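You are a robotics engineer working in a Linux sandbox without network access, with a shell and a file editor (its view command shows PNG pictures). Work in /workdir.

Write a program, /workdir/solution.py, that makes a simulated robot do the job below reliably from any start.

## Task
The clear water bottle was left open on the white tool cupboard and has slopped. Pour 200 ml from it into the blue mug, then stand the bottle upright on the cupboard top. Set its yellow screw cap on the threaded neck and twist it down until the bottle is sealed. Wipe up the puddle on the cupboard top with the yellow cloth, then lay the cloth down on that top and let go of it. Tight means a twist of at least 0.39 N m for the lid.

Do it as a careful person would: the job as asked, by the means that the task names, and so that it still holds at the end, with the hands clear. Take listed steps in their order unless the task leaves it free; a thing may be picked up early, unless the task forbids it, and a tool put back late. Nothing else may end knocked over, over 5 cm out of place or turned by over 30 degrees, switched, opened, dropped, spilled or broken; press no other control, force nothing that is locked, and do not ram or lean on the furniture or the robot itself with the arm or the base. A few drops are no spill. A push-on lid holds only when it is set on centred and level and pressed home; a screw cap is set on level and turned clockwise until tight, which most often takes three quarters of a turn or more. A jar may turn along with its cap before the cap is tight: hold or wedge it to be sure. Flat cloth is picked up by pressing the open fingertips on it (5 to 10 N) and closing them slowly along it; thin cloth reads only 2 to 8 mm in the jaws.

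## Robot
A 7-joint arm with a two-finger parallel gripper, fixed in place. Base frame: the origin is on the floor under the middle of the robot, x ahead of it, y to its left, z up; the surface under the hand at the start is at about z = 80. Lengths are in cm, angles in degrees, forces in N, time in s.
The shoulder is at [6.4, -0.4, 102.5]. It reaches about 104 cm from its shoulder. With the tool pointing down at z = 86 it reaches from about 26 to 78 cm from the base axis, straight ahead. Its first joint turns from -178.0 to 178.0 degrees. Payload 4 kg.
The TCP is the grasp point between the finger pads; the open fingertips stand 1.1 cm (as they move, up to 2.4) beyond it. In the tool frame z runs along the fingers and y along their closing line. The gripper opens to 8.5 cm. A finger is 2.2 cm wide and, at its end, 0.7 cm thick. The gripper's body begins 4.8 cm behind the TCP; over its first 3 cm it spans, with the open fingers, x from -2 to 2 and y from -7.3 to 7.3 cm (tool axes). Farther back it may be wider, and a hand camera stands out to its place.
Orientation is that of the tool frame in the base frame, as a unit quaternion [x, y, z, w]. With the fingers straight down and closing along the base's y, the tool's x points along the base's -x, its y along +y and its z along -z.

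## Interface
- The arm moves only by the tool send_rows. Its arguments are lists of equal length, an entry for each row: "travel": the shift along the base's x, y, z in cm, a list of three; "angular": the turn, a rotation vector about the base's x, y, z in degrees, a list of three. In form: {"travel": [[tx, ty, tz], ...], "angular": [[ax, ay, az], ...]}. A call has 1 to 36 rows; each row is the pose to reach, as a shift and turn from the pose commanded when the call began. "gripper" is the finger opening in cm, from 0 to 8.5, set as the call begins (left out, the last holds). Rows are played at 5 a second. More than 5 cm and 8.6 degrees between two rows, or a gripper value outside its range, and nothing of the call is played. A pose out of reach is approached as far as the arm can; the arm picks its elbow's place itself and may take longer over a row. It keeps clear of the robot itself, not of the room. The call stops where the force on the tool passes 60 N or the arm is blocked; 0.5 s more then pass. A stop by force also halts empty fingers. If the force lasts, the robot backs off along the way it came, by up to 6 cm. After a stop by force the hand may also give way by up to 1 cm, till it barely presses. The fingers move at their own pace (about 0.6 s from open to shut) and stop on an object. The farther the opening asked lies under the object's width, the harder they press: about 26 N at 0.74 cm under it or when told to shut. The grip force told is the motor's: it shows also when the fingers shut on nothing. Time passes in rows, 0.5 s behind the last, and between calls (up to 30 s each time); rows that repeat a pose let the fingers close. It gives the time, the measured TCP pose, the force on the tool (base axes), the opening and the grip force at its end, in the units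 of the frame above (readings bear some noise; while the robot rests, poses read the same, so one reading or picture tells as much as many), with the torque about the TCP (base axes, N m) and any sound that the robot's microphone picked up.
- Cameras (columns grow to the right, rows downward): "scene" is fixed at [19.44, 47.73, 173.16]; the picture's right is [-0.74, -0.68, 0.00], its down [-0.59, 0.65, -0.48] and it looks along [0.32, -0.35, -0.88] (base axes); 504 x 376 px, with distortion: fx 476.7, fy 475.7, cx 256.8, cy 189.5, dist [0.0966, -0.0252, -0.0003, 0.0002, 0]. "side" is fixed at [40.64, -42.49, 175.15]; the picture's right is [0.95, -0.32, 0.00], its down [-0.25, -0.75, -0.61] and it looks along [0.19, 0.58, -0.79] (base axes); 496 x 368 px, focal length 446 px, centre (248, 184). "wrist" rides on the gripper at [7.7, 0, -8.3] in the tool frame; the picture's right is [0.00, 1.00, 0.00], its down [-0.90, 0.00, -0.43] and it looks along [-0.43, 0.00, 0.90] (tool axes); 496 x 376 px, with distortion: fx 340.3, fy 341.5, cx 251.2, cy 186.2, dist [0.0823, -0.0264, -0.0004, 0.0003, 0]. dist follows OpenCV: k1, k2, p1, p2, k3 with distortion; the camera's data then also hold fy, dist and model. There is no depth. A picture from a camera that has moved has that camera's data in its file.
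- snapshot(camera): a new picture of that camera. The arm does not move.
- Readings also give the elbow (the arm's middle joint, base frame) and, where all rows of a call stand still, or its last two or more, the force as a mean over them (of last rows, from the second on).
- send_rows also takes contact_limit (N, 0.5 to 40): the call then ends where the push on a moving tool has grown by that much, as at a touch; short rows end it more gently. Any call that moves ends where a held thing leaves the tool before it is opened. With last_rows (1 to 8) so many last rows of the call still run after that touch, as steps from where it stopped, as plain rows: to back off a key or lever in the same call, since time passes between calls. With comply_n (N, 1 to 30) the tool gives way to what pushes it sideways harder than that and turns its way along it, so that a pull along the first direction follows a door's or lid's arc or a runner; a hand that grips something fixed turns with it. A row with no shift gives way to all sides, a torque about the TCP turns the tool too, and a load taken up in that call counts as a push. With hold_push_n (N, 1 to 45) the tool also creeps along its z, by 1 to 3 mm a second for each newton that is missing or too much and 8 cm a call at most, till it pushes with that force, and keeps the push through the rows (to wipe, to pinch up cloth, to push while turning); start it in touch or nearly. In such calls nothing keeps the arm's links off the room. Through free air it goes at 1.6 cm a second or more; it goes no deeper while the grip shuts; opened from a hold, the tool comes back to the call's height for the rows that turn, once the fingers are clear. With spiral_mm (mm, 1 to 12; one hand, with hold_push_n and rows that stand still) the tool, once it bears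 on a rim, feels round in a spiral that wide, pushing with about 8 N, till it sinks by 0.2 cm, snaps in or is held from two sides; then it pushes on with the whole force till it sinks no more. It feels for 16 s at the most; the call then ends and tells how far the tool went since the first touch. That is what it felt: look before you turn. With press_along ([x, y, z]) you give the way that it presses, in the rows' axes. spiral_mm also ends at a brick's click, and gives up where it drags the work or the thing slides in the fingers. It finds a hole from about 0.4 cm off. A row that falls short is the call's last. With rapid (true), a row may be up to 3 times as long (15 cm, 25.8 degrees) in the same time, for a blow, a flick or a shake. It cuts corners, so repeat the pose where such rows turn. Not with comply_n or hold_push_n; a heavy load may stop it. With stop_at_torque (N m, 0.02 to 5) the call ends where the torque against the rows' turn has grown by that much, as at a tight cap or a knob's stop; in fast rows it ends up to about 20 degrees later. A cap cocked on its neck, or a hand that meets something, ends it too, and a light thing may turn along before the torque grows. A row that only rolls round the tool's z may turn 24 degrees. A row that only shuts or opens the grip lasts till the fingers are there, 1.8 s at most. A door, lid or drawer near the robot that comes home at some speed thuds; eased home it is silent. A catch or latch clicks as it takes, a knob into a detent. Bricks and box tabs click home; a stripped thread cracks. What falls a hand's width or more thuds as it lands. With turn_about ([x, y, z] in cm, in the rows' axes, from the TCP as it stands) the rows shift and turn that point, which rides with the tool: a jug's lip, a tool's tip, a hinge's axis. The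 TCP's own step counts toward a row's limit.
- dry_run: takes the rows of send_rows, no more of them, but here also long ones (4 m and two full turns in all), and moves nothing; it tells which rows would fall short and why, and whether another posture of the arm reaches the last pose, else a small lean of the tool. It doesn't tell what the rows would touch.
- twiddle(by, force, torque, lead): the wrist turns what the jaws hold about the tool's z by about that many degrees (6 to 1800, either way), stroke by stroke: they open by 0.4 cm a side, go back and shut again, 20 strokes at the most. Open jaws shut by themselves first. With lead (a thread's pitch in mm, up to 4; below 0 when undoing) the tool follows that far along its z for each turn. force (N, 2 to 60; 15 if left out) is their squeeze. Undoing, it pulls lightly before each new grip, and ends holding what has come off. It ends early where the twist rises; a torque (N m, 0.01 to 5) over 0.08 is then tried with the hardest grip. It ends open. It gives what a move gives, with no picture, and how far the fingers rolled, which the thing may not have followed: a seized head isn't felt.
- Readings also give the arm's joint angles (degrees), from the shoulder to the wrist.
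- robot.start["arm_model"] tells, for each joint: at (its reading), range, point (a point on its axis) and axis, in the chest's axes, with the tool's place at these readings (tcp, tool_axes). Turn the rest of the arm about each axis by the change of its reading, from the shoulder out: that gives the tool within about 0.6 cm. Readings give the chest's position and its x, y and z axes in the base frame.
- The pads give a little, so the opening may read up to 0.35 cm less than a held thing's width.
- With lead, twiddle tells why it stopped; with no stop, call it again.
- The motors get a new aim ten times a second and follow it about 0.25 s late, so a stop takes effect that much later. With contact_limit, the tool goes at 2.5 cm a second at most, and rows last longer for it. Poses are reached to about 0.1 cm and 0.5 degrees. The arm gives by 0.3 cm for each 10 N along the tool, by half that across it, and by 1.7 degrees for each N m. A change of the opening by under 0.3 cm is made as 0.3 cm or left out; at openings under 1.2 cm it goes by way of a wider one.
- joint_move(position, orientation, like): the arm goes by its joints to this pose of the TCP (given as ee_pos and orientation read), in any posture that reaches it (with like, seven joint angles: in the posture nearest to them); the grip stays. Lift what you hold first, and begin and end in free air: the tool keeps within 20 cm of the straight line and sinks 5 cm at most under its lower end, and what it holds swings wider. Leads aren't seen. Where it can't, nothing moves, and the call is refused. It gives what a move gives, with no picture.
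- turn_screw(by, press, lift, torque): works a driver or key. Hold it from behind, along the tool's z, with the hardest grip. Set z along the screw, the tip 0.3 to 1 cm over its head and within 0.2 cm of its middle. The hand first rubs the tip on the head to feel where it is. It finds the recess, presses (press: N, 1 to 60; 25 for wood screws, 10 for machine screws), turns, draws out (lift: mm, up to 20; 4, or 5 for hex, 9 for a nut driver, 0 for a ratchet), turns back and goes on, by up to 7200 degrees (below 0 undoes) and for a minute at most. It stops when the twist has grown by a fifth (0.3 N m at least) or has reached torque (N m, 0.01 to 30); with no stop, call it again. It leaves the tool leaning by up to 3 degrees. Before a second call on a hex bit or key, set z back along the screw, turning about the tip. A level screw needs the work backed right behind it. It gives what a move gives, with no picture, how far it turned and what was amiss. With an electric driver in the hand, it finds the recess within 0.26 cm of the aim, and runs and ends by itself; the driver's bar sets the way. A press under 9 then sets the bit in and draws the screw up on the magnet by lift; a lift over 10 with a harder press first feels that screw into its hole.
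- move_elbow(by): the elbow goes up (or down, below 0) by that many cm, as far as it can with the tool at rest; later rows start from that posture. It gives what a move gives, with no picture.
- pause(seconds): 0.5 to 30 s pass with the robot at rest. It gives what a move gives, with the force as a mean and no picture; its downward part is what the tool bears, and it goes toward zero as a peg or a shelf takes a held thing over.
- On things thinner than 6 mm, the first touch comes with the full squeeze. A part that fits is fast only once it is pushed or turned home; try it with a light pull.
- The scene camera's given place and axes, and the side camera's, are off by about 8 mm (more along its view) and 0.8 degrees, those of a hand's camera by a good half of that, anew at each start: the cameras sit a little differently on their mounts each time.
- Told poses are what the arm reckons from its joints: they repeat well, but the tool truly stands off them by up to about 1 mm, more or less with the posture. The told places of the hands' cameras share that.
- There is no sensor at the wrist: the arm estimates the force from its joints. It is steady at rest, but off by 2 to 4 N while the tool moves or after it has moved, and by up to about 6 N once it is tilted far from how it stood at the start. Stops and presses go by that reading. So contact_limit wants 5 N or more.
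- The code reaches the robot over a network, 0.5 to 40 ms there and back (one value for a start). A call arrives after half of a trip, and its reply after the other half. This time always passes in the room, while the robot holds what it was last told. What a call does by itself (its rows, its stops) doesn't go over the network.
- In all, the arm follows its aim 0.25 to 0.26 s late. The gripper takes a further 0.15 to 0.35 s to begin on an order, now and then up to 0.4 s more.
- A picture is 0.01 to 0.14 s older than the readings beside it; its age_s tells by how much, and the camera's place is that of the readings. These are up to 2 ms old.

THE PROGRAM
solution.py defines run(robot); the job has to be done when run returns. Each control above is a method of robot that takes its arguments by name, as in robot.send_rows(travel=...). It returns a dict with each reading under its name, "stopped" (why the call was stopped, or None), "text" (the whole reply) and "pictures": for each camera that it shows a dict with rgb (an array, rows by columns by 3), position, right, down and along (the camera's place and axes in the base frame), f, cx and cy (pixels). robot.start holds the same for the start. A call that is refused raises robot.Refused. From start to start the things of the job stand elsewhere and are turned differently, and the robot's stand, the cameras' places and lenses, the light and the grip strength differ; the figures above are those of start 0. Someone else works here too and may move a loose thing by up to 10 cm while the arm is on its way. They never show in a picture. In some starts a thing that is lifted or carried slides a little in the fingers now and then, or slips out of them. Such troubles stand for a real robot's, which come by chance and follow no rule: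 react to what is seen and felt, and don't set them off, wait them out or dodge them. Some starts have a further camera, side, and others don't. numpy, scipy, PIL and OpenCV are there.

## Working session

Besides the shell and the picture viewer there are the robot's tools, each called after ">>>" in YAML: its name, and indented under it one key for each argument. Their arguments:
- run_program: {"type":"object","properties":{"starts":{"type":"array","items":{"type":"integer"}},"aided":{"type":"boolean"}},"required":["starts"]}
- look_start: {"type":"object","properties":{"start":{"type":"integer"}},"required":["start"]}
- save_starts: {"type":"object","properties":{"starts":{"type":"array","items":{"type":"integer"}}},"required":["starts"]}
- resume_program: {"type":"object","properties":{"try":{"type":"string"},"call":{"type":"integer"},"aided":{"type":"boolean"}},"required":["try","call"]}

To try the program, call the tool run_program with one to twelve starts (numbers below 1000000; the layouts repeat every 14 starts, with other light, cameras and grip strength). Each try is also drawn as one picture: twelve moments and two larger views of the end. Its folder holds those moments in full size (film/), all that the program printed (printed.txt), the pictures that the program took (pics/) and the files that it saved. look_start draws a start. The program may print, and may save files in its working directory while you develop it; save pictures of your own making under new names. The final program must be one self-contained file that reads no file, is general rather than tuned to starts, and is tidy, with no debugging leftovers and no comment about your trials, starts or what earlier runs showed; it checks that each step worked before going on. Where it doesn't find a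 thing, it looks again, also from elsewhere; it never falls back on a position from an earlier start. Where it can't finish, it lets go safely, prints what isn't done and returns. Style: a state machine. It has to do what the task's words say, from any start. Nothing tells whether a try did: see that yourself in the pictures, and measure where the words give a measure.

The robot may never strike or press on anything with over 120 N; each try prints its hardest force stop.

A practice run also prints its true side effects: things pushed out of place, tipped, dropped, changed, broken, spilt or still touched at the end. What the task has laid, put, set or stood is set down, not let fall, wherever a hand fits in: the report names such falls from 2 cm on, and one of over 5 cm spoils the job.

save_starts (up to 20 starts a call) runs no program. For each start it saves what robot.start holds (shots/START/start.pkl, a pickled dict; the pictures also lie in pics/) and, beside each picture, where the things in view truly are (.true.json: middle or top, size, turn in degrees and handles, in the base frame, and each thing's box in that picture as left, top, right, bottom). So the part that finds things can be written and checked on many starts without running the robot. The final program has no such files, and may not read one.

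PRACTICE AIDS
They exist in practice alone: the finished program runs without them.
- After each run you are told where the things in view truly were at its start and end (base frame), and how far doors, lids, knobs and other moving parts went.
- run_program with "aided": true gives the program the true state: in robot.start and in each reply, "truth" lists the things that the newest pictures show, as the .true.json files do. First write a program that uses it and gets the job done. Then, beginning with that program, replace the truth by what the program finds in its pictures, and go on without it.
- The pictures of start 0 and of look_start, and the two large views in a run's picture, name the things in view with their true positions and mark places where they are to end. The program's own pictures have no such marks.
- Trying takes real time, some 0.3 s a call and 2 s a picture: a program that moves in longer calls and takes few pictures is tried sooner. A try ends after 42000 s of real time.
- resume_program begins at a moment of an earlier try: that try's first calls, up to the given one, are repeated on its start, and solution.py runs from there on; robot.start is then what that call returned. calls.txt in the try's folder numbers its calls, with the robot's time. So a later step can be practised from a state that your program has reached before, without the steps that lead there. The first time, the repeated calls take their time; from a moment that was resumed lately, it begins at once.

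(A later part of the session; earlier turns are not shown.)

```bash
    room.handle=t['mug']['yaw']; room.outlines=dict(cloth=np.array(t['microfibre cloth']['corners']),puddle=circle(room.point(7,-10.8),3.8))
    return j
def put(j,pose,bend): j.arm.pose=pose; j.arm.joints=j.moves.kinematics.inverse([pose],bend)[0]
def chain(j):
    room=j.room; m=j.moves; A=room.ahead; t0=time.time(); L=lambda p:room.frame.to_local(p)[:2]; W=lambda a:(a-A+180)%360-180; o=''
    def route(p,op):
        n=len(m.planner.joint_route(j.arm.joints,p.joints,op)); return ' r%d'%n
    try:
        p=m.view(j.eyes.pose_for,room.point(-23,11,9),42,-40,60,-90); put(j,p.path[0],np.sign(p.joints[5]))
        o+='grasp'; g=m.grasp(); m.grip_pitch,op=g.detail; gr=g.path[-1]
        o+=' %.1f h%d p%d o%.1f'%(g.cost,W(heading_of(gr.R[:,2])),m.grip_pitch,op)+route(g,8.5)
        put(j,gr.backed(5.5).moved(1.8*UP),np.sign(g.joints[5])); j.arm.width=5.8; room.places.pop('bottle')
        o+=' | pour'; p=m.pour(); way,h,side=p.detail; o+=' %.1f h%d s%d v%d'%(p.cost,W(h),side,len(way))
        o+=' | stand'; put(j,m.pour_pose(h,side,0),j.arm.bend); p=m.stand(); room.places['bottle']=at_height(p.path[0].p,0)
        o+=' %.1f %s h%d'%(p.cost,L(p.path[0].p),W(heading_of(p.path[0].R[:,2]))); put(j,p.path[-1],j.arm.bend)
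        for turn in (10,-35):
            p=m.view(j.eyes.pose_for,at_height(room.places['mug'],7),24,turn,54,0); o+=route(p,8.5); put(j,p.path[0],np.sign(p.joints[5]))
        o+=' | cap'; p=m.pick_cap(); gr,hi,(h,lean,span)=p.detail; o+=' %.1f pick%d h%d l%d sp%d'%(p.cost,W(heading_of(gr.R[:,0])),W(h),lean,span)+route(p,8.5); room.places.pop('cap')
        put(j,cap_grip(at_height(room.places['bottle'],25),h-span,lean,0),1)
        o+=' | wedge'; p=m.wedge(); w=p.detail; o+=' %.1f sk%d sl%d l%d t%d c%.0f'%(p.cost,round(W(heading_of(-w.away))+45),w.slide,round(np.degrees(np.arccos(-w.grip.R[2,2]))),round(heading_of(w.grip.R[:,0])-heading_of(-w.away)-18),apart(w.grip.p,w.stood.p))+route(p,4.6)
        room.places['bottle']=at_height(room.places['bottle']+w.stood.p-w.grip.p,0)
        o+=' | cloth'; p=m.pinch(); o+=' %.1f'%p.cost; put(j,p.path[0],1); p=m.wipe(); o+=' wipe %.1f l%d'%(p.cost,round(np.degrees(np.arccos(-p.detail[0].R[2,2]))))
    except (AttributeError,Stuck) as e: o+=' FAIL '+str(e)[:30]
    return o+' %.0fs'%(time.time()-t0)
if __name__=='__main__':
  for s in map(int,sys.argv[1:]): print(s,chain(setup(s)),flush=True)
E
python3 dev/t_plan.py 0 1 2 3 4 5 6 > /tmp/a.txt & python3 dev/t_plan.py 7 8 9 10 11 12 13 > /tmp/b.txt; wait; cat /tmp/a.txt /tmp/b.txt
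```

```text
0 grasp 0.1 h-40 p10 o8.5 r2 | pour 0.3 h-50 s1 v1 | stand 0.2 [-17.   9.] h-60 r1 r1 | cap 1.6 pick55 h55 l20 sp110 r4 | wedge 0.7 sk0 sl13 l10 t0 c1 r1 | cloth 0.0 wipe 0.0 l0 2s
1 grasp 0.3 h-32 p10 o8.5 r1 | pour 0.2 h-50 s1 v1 | stand 0.4 [-17.   9.] h-45 r4 r2 | cap 1.6 pick55 h55 l20 sp110 r4 | wedge 0.7 sk0 sl13 l10 t0 c1 r1 | cloth 0.0 wipe 0.0 l0 2s
2 grasp 0.8 h-80 p26 o8.5 r1 | pour 0.8 h-70 s1 v1 | stand 2.1 [-16.   8.] h-60 r2 r2 | cap 2.3 pick-10 h10 l38 sp80 r2 | wedge 2.9 sk-8 sl10 l30 t0 c5 r2 | cloth 0.0 wipe 1.1 l30 2s
3 grasp 0.2 h-48 p10 o8.5 r2 | pour 0.3 h-50 s1 v1 | stand 0.2 [-17.   9.] h-45 r1 r1 | cap 1.6 pick55 h55 l20 sp110 r4 | wedge 0.7 sk0 sl13 l10 t0 c1 r1 | cloth 0.0 wipe 0.0 l0 2s
4 grasp 0.3 h16 p10 o8.5 r4 | pour 0.3 h20 s1 v1 | stand 0.3 [-21.   9.] h30 r2 r2 | cap 1.6 pick55 h55 l20 sp110 r4 | wedge 1.1 sk0 sl13 l10 t0 c5 r1 | cloth 0.0 wipe 0.0 l0 2s
5 grasp 0.2 h16 p10 o8.5 r2 | pour 0.3 h0 s1 v1 | stand 0.1 [-17.   9.] h15 r2 r2 | cap 1.6 pick55 h55 l20 sp110 r4 | wedge 0.7 sk0 sl13 l10 t0 c1 r1 | cloth 0.0 wipe 0.0 l0 2s
6 grasp 0.8 h0 p18 o8.5 r4 | pour 0.6 h10 s1 v1 | stand 0.8 [-16.   8.] h15 r2 r4 | cap 1.7 pick45 h65 l20 sp110 r4 | wedge 2.9 sk8 sl13 l10 t-15 c1 r1 | cloth 0.0 wipe 0.0 l0 2s
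7 grasp 0.4 h-32 p10 o8.5 r2 | pour 0.3 h-50 s1 v1 | stand 1.2 [-13.   9.] h-45 r2 r2 | cap 1.9 pick-72 h-52 l20 sp55 r4 | wedge FAIL the arm finds no free way 2s
8 grasp 0.7 h-64 p18 o8.5 r2 | pour 0.1 h-20 s1 v1 | stand 0.5 [-17.   9.] h-15 r1 r1 | cap 1.9 pick-85 h15 l30 sp110 r2 | wedge 2.1 sk-8 sl13 l20 t0 c3 r2 | cloth 0.0 wipe 0.8 l20 2s
9 grasp 0.8 h-32 p26 o8.5 r1 | pour 0.3 h-60 s1 v1 | stand 0.9 [-17.   9.] h15 r1 r2 | cap 1.8 pick-85 h55 l30 sp110 r2 | wedge 1.4 sk0 sl13 l10 t0 c1 r1 | cloth 0.0 wipe 0.0 l0 2s
10 grasp 0.2 h-56 p10 o8.5 r2 | pour 0.3 h-60 s1 v1 | stand 0.4 [-17.   9.] h-60 r1 r1 | cap 1.6 pick55 h55 l20 sp110 r4 | wedge 1.0 sk0 sl13 l10 t0 c1 r1 | cloth 0.0 wipe 0.0 l0 2s
11 grasp 0.6 h16 p10 o8.5 r2 | pour 0.6 h10 s1 v1 | stand 0.3 [-21.   9.] h30 r2 r2 | cap 1.6 pick55 h55 l20 sp110 r4 | wedge 1.1 sk0 sl13 l10 t0 c5 r1 | cloth 0.0 wipe 0.0 l0 2s
12 grasp 0.1 h-32 p10 o8.5 r1 | pour 0.1 h0 s1 v1 | stand 0.3 [-17.   9.] h15 r1 r2 | cap 1.8 pick45 h45 l20 sp110 r4 | wedge 0.7 sk0 sl13 l10 t0 c1 r1 | cloth 0.0 wipe 0.0 l0 2s
13 grasp 0.2 h8 p10 o8.5 r2 | pour 0.2 h0 s1 v1 | stand 0.2 [-17.   9.] h15 r2 r2 | cap 1.6 pick55 h55 l20 sp110 r4 | wedge 0.7 sk0 sl13 l10 t0 c1 r1 | cloth 0.0 wipe 0.0 l0 2s
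```

```bash
cd /workdir; ls; wc -l src/*.py dev/*.py; cat src/p1_core.py
```

```text
dev
pics
runs
shots
solution.py
src
start0
view
   428 src/p1_core.py
   239 src/p2_vision.py
   292 src/p3_eyes.py
   230 src/p4_job.py
   466 src/p5_job.py
    28 dev/corner.py
    32 dev/exp1.py
    19 dev/exp10.py
    18 dev/exp11.py
    17 dev/exp12.py
    24 dev/exp13.py
    10 dev/exp14.py
    15 dev/exp15.py
    13 dev/exp16.py
    17 dev/exp2.py
    24 dev/exp3.py
    13 dev/exp4.py
    12 dev/exp5.py
    16 dev/exp6.py
    18 dev/exp7.py
    33 dev/exp8.py
     6 dev/exp9.py
    11 dev/fur.py
    55 dev/harness.py
     9 dev/k1.py
     7 dev/lay.py
   140 dev/lib.py
     8 dev/m1.py
    10 dev/mont.py
    23 dev/rect.py
    21 dev/replay.py
    27 dev/sheet.py
    11 dev/stage1.py
    18 dev/t_dbg.py
    15 dev/t_fill.py
     8 dev/t_fill0.py
    13 dev/t_fix.py
    13 dev/t_fur.py
    11 dev/t_marks.py
    35 dev/t_plan.py
    12 dev/t_pud.py
    15 dev/t_ring.py
  2432 total
"""Pour 200 ml into the mug, seal the bottle and wipe up the puddle.

The job is a state machine (class Job). Each state looks, plans, acts, checks
the outcome and names the next state. Lengths are in cm, angles in degrees.

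The bottle is too light to resist the twist that seals it. So once the cap is
run down, the hand tilts the bottle by its cap and wedges its foot into the
corner between the wall and the parts cabinet for the last part of the turn.
"""
from collections import Counter, namedtuple
from contextlib import suppress
from functools import partial
from itertools import product
from operator import itemgetter

import cv2
import numpy as np
from scipy.ndimage import map_coordinates
from scipy.optimize import least_squares
from scipy.spatial.transform import Rotation

UP = np.array([0.0, 0.0, 1.0])
TOP = 80.0  # height of the cupboard top
LEAN_BACK = 16.0  # of the upper arm at most, because of the mast behind it

# The furniture, from the middle of the top: u to the right, v to the wall, h up.
HALF_WIDTH, HALF_DEPTH, WALL = 40.0, 20.0, 21.1
CABINET_LEFT, CABINET_RIGHT, CABINET_FRONT, CABINET_HEIGHT = -5.0, 35.0, 3.25, 29.2

# The things of the job.
BOTTLE_HEIGHT, BOTTLE_RADIUS, FOOT_RADIUS, LIP_RADIUS = 21.3, 3.05, 2.5, 1.1
BORE_HEIGHTS = [0.3, 0.9, 13.8, 15.1, 17.0, 18.6, 19.2, BOTTLE_HEIGHT]
BORE_RADII = [2.5, 2.95, 2.95, 2.48, 1.78, 1.2, 1.1, 1.08]  # of the bottle's inside at those heights
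GRASP_HEIGHT = 9.5  # of the TCP on the bottle
CAP_HEIGHT, CAP_RADIUS = 1.3, 1.6
CAP_SEAT = 20.4  # height of the cap's lower edge once it is screwed down
MUG_HEIGHT, MUG_RADIUS, MUG_BORE, MUG_FLOOR = 9.5, 3.85, 3.45, 0.5
TAPE_HEIGHT, TAPE_RADIUS = 2.5, 5.6

TARGET_ML = 200.0
TIGHT_NM = 0.39


class Stuck(Exception):
    """The job cannot go on."""


# ------------------------------------------------------------------ geometry

def unit(vector):
    return np.asarray(vector, float) / np.linalg.norm(vector)


def rotation(axis, degrees):
    """Rotation matrix about an axis; a stack of them for several angles."""
    return Rotation.from_rotvec(np.multiply.outer(np.radians(degrees), unit(axis))).as_matrix()


def turn_between(first, second):
    """Rotation vector, in degrees, that takes one set of axes to another."""
    return Rotation.from_matrix(second @ first.T).as_rotvec(degrees=True)


def direction(heading, pitch=0.0):
    """Unit vector with a heading about the vertical and a pitch below level."""
    heading, pitch = np.radians([heading, pitch])
    return np.array([np.cos(heading) * np.cos(pitch), np.sin(heading) * np.cos(pitch), -np.sin(pitch)])


def heading_of(vector):
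    return np.degrees(np.arctan2(vector[1], vector[0]))


def pointing(heading, pitch):
    """Axes with z along that direction and x, the camera's side, on top."""
    x, z = direction(heading, pitch - 90), direction(heading, pitch)
    return np.column_stack([x, np.cross(z, x), z])


def at_height(point, height):
    """The point above or below this one at a height over the cupboard top."""
    return np.array([point[0], point[1], TOP + height])


def apart(first, second):
    """Level distance between two points."""
    return np.hypot(first[0] - second[0], first[1] - second[1])


def circle(centre, radius, count=48):
    angle = np.linspace(0, 2 * np.pi, count, endpoint=False)
    return centre + radius * np.column_stack([np.cos(angle), np.sin(angle), 0 * angle])


def cylinder(foot, radius, high, low=0.0):
    """Points on both rims of an upright cylinder."""
    return np.vstack([circle(at_height(foot, height), radius) for height in (low, high)])


def area_of(outline):
    return cv2.contourArea(outline[:, :2].astype(np.float32))


def middle_of(outline):
    moments = cv2.moments(outline[:, :2].astype(np.float32))
    return np.array([moments["m10"] / moments["m00"], moments["m01"] / moments["m00"], TOP])


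class Pose(namedtuple("Pose", "p R")):
    """A place and a set of axes in the base frame."""

    def moved(self, shift):
        return Pose(self.p + shift, self.R)

    def turned(self, axis, degrees, about):
        turn = rotation(axis, degrees)
        return Pose(about + turn @ (self.p - about), turn @ self.R)

    def backed(self, distance):
        """The pose drawn back along the level part of its z."""
        return self.moved(-distance * direction(heading_of(self.R[:, 2])))

    def raised_to(self, height):
        return Pose(at_height(self.p, height), self.R)

    @property
    def height(self):
        return self.p[2] - TOP

    def to_base(self, points):
        return np.asarray(points, float) @ self.R.T + self.p

    def to_local(self, points):
        return (np.asarray(points, float) - self.p) @ self.R


def through(poses, step=3.0, turn_step=7.5):
    """Rows that lead from the first pose through the others in bounded steps."""
    rows = []
    for start, goal in zip(poses, poses[1:]):
        shift, turn = goal.p - start.p, turn_between(start.R, goal.R)
        count = int(np.ceil(max(np.linalg.norm(shift) / step, np.linalg.norm(turn) / turn_step, 1)))
        parts = np.arange(1, count + 1) / count
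        turns = Rotation.from_rotvec(np.outer(parts, turn), degrees=True).as_matrix()
        rows += [Pose(start.p + part * shift, each @ start.R) for part, each in zip(parts, turns)]
    return rows


def dense(poses):
    return [poses[0], *through(poses)]


def arc(pose, axis, degrees, about, step=7.5):
    """Rows that turn a pose about an axis through a point."""
    count = int(np.ceil(abs(degrees) / step))
    return [pose.turned(axis, degrees * i / count, about) for i in range(1, count + 1)]


# ------------------------------------------------------- the arm and the room

class Kinematics:
    """The arm's joints, both ways; the inverse keeps the elbow up."""

    def __init__(self, start):
        model = start["arm_model"]
        chest = Pose(np.array(start["chest position"]), np.array(start["chest axes"]).T)
        self.limits = np.array(model["range"])
        self.at = np.array(model["at"])
        self.points = chest.to_base(model["point"])
        self.axes = np.array(model["axis"]) @ chest.R.T
        self.tool = Pose(chest.to_base(model["tcp"]), chest.R @ np.array(model["tool_axes"]).T)
        (tcp,), (self.straight,), (points,) = self.forward(np.zeros((1, 7)))
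        self.shoulder = np.array([*points[0, :2], points[1, 2]])
        self.upper, self.fore, self.hand = np.diff([points[1, 2], points[3, 2], points[5, 2], tcp[2]])

    def forward(self, joints):
        """TCP, tool axes and the joints' places for each row of joint angles."""
        axes, shift, points = np.eye(3), np.zeros((len(joints), 3)), []
        for point, axis, change in zip(self.points, self.axes, (joints - self.at).T):
            points.append(axes @ point + shift)
            axes = axes @ rotation(axis, change)
            shift = points[-1] - axes @ point
        return axes @ self.tool.p + shift, axes @ self.tool.R, np.stack(points, 1)

    def pose(self, joints):
        (tcp,), (axes,), _ = self.forward(joints[None])
        return Pose(tcp, axes)

    def inverse(self, path, bend):
        """Joint angles along a path, with the wrist bent one way (1) or the other (-1)."""
        axes = np.array([pose.R for pose in path])
        x, y, z = (np.array([pose.p for pose in path]) - self.hand * axes[:, :, 2] - self.shoulder).T
        out, swing = np.hypot(x, y), np.arctan2(y, x)
        cosine = (out * out + z * z - self.upper ** 2 - self.fore ** 2) / (2 * self.upper * self.fore)
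        elbow = np.arccos(np.clip(cosine, -1, 1))
        lift = np.arctan2(out, z) - np.arctan2(self.fore * np.sin(elbow), self.upper + self.fore * np.cos(elbow))
        forearm = Rotation.from_euler("ZY", np.column_stack([swing, lift + elbow])).as_matrix()
        wrist = forearm.transpose(0, 2, 1) @ axes @ self.straight.T
        twist = np.unwrap(-np.arctan2(bend * wrist[:, 1, 2], bend * wrist[:, 0, 2]))
        roll = np.unwrap(-np.arctan2(bend * wrist[:, 2, 1], -bend * wrist[:, 2, 0]))
        flex = bend * np.arccos(np.clip(wrist[:, 2, 2], -1, 1))
        return np.degrees(np.column_stack([swing, lift, 0 * swing, elbow, twist, flex, roll]))


def fingertip(opening):
    """How far the fingertips stand beyond the TCP."""
    return np.interp(opening, [0, 3.2, 5.2, 6.5, 8.5], [2.4, 2.3, 2.05, 1.75, 1.1])


def hand_balls(opening):
    """Balls (x, y, z, radius in the tool frame) round the fingers, and round the rest of the hand."""
    half, tip = opening / 2, fingertip(opening)
    fingers = [(x, side * (half + 0.35), tip - 0.4, 0.45) for x in (-0.7, 0.7) for side in (-1, 1)]
    fingers += [(0, side * (half + 0.7), tip - 3.3, 1.2) for side in (-1, 1)]
    body = [(0, side * (3.3 + 0.45 * half), -6.0, 2.1) for side in (-1, 1)]
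    body += [(0, 0, z, 4.4) for z in (-9.5, -14, -19, -25, -31)]
    body += [(8.4, 0, -10.2, 2.9), (5.5, 2.2, -19, 3.2), (5.5, -2.2, -19, 3.2)]
    return np.array(fingers), np.array(body)


class Room:
    """Where the cupboard stands and where the things on it were last seen."""

    def __init__(self):
        self.frame = None
        self.places = {}  # name -> middle of the thing's foot
        self.handle = None  # heading of the mug's handle
        self.outlines = {}  # name -> polygon on the top, for the cloth and the puddle

    @property
    def ahead(self):
        """Heading towards the wall."""
        return heading_of(self.frame.R[:, 1])

    def point(self, u, v, h=0.0):
        return self.frame.to_base([u, v, h])

    def place_of(self, name):
        """Where a thing was last seen, or None."""
        return middle_of(self.outlines[name]) if name in self.outlines else self.places.get(name)

    def on_top(self, point, margin=0.0):
        u, v, _ = self.frame.to_local(point)
        return min(HALF_WIDTH - abs(u), HALF_DEPTH - abs(v)) > margin

    def cylinders(self):
        """The standing things as (name, foot, radius, height)."""
        sizes = dict(bottle=[(BOTTLE_RADIUS, 15.0), (1.9, BOTTLE_HEIGHT + 0.5)], cap=[(CAP_RADIUS, CAP_HEIGHT)],
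                     mug=[(MUG_RADIUS, MUG_HEIGHT)], tape=[(TAPE_RADIUS, TAPE_HEIGHT)])
        found = [(name, foot, *size) for name, foot in self.places.items() for size in sizes[name]]
        if "mug" in self.places and self.handle is not None:
            found += [("mug", self.places["mug"] + out * direction(self.handle), 1.3, height)
                      for out, height in ((4.8, 8.7), (6.6, 7.8))]
        return found

    def distance(self, points, skip=()):
        """Distance from each point to the nearest obstacle that is not skipped."""
        local = self.frame.to_local(points)
        nearest = WALL - local[..., 1]
        boxes = [("top", (-HALF_WIDTH, -HALF_DEPTH - 2, -TOP), (HALF_WIDTH, WALL, 0)),
                 ("cabinet", (CABINET_LEFT, CABINET_FRONT, 0), (CABINET_RIGHT, WALL, CABINET_HEIGHT)),
                 ("handles", (CABINET_LEFT + 2, CABINET_FRONT - 1.6, 4), (CABINET_RIGHT, WALL, CABINET_HEIGHT - 3)),
                 ("brackets", (CABINET_LEFT + 3, WALL - 9, 0), (CABINET_RIGHT, WALL, CABINET_HEIGHT + 9)),
                 ("peg rail", (-62, WALL - 11, 60), (-5, WALL, 72))]
        for name, low, high in boxes:
            if name not in skip:
                beyond = np.maximum(np.maximum(low - local, local - high), 0)
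                nearest = np.minimum(nearest, np.linalg.norm(beyond, axis=-1))
        for name, foot, radius, height in self.cylinders():
            if name not in skip:
                offset = points - foot
                out = np.maximum(np.linalg.norm(offset[..., :2], axis=-1) - radius, 0)
                nearest = np.minimum(nearest, np.hypot(out, np.maximum(offset[..., 2] - height, 0)))
        return nearest

    def free_radius(self, point, skip=()):
        """Radius of the bare, dry patch of the top round a point."""
        u, v, _ = self.frame.to_local(point)
        gaps = [HALF_WIDTH - abs(u), HALF_DEPTH - abs(v), self.distance(at_height(point, 1.0), ("top", *skip))]
        gaps += [-cv2.pointPolygonTest(outline[:, :2].astype(np.float32), (point[0], point[1]), True)
                 for name, outline in self.outlines.items() if name not in skip]
        return min(gaps)

    def in_sight(self, eye, target):
        """Whether the furniture leaves the line between two points free."""
        line = eye + np.outer(np.linspace(0, 0.93, 40), target - eye)
        return self.distance(line, ("top", "brackets", *self.places)).min() > 0


Plan = namedtuple("Plan", "cost joints path detail")


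class Planner:
    """Rates paths of the tool by their room to the obstacles and to the joints' limits."""

    def __init__(self, kinematics, room):
        self.kinematics, self.room = kinematics, room

    def clearances(self, joints, opening, skip=(), load=None):
        """Least distance to the room of the fingers with their load, and of the rest."""
        tcp, axes, points = self.kinematics.forward(joints)

        def gap(balls, ignored):
            centres = tcp[:, None] + balls[:, :3] @ axes.transpose(0, 2, 1)
            return (self.room.distance(centres, ignored) - balls[:, 3]).min()

        fingers, body = hand_balls(opening)
        if load is not None:
            fingers = np.vstack([fingers, load])
        forearm = np.stack([points[:, 5] + part * (points[:, 3] - points[:, 5]) for part in (0.3, 0.6, 1)], 1)
        rest = min(gap(body, skip), self.room.distance(forearm).min() - 6.0)
        return gap(fingers, ("top", *skip)), rest

    def rate(self, path, opening, skip=(), load=None, bends=(1, -1), penalty=0.0, detail=None):
        """The path as a Plan with its better wrist bend, or None if it cannot be driven."""
        plans = []
        for bend in bends:
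            joints = self.kinematics.inverse(path, bend)
            low, high = self.kinematics.limits.T
            spare = np.minimum(joints - low, high - joints).min(0)
            slack = [*((spare - [5, 5, 5, 5, 15, 5, 15]) / [20, 15, 20, 15, 40, 15, 40]),
                     (joints[:, 1].min() + LEAN_BACK) / 8, (joints[:, 3].min() - 18) / 20,
                     (np.abs(joints[:, 5]).min() - 10) / 20]
            if min(slack) > 0:
                fingers, rest = self.clearances(joints, opening, skip, load)
                slack += [fingers / 1.5, (rest - 0.3) / 2.5]
            if min(slack) > 0:
                shortfall = np.maximum(1 - np.array(slack), 0)
                cost = (shortfall ** 2).sum() + (shortfall[-2:] ** 4).sum() * 3 + np.abs(joints[0, 4]) / 900
                plans.append(Plan(cost + penalty, joints[0], path, detail))
        return best(plans)

    def joint_route(self, start, goal, opening):
        """Postures between which the joints can run straight, with the arm drawn in where needed."""
        def drawn_in(joints, lift, elbow):
            return np.array([joints[0], lift, 0, elbow, *joints[4:]])

        def room_on(route):
            joints = np.vstack([np.linspace(a, b, 25) for a, b in zip(route, route[1:])])
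            lowest = self.kinematics.forward(joints)[0][:, 2].min() - TOP
            return min(*self.clearances(joints, opening), lowest - 3.0)

        routes = [[start, goal]]
        for arm in product((-10, 0, 10, 20, 30, 40), (70, 85, 100, 115, 130)):
            routes += [[start, drawn_in(start + part * (goal - start), *arm), goal] for part in (0.3, 0.5, 0.7)]
            routes += [[start, drawn_in(start, *arm), drawn_in(goal, *arm), goal]]
        routes.sort(key=lambda route: np.abs(np.diff(route, axis=0)[:, :4]).sum() + 10 * len(route))
        wanted = min(3.0, 0.8 * room_on([start, start]), 0.8 * room_on([goal, goal]))
        for route in routes:
            if room_on(route) >= wanted:
                return [each for a, b in zip(route, route[1:]) for each in self._legs(a, b)]
        raise Stuck("the arm finds no free way")

    def _legs(self, start, goal):
        """Splits a joint move until the tool keeps near its straight line in each part."""
        tcp = self.kinematics.forward(np.linspace(start, goal, 15))[0]
        bulge = np.linalg.norm(tcp - np.linspace(tcp[0], tcp[-1], 15), axis=1).max()
        if bulge < 12 and tcp[:, 2].min() > min(tcp[0, 2], tcp[-1, 2]) - 2.5:
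            return [goal]
        middle = (start + goal) / 2
        return self._legs(start, middle) + self._legs(middle, goal)


def best(plans):
    return min((plan for plan in plans if plan), key=lambda plan: plan.cost, default=None)


class Arm:
    """The robot's controls in terms of poses, and its latest readings."""

    def __init__(self, robot):
        self.robot = robot
        self._note(robot.start)

    def _note(self, reply):
        self.pose = Pose(np.array(reply["ee_pos"], float), Rotation.from_quat(reply["orientation"]).as_matrix())
        self.joints = np.array(reply["joint angles"], float)
        self.force = np.array(reply.get("mean force", reply["force"]), float)
        self.torque = np.array(reply["wrist_torque"], float)
        self.width, self.squeeze = reply["grip_width"], reply["grasp_force"]
        self.time, self.stopped = reply["time"], reply["stopped"]

    @property
    def bend(self):
        return 1 if self.joints[5] >= 0 else -1

    def play(self, path, **options):
        """Plays the poses as rows; False if the robot stopped on the way."""
        rows = through([self.pose, *path], 4.0, 8.0)
        calls = int(np.ceil(len(rows) / 36))
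        for index in np.array_split(np.arange(len(rows)), calls):
            self._note(self.robot.send_rows(
                travel=[(rows[i].p - self.pose.p).tolist() for i in index],
                angular=[turn_between(self.pose.R, rows[i].R).tolist() for i in index], **options))
            if self.stopped:
                return False
        return True

    def move(self, *goals, step=2.5, **options):
        """Goes straight through the poses; False if the robot stopped on the way."""
        return self.play(through([self.pose, *goals], step), **options)

    def settle_at(self, goal, within=0.12):
        """Takes out what is left between the tool and a pose nearby."""
        if np.linalg.norm(goal.p - self.pose.p) > within:
            self.play([goal, goal])

    def touch(self, shift, limit=6.0, step=0.25):
        """Goes by that shift at most; True if it met something."""
        return not self.move(self.pose.moved(shift), step=step, contact_limit=limit)

    def press(self, newtons, along, path=None, rows=6, **options):
        """Pushes that hard along a direction, standing still or following a path."""
        return self.play(path or [self.pose] * rows, hold_push_n=newtons, press_along=along.tolist(), **options)

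    def grip(self, opening, rows=4):
        self.play([self.pose] * rows, gripper=opening)

    def rest(self, seconds=0.5):
        self._note(self.robot.pause(seconds=seconds))

    def swing(self, pose, joints):
        """Goes to a pose by the joints, in the posture given."""
        self._note(self.robot.joint_move(position=pose.p.tolist(), like=joints.tolist(),
                                         orientation=Rotation.from_matrix(pose.R).as_quat().tolist()))
        if not self.stopped and np.linalg.norm(pose.p - self.pose.p) > 0.3:
            self.rest()
        return not self.stopped
```

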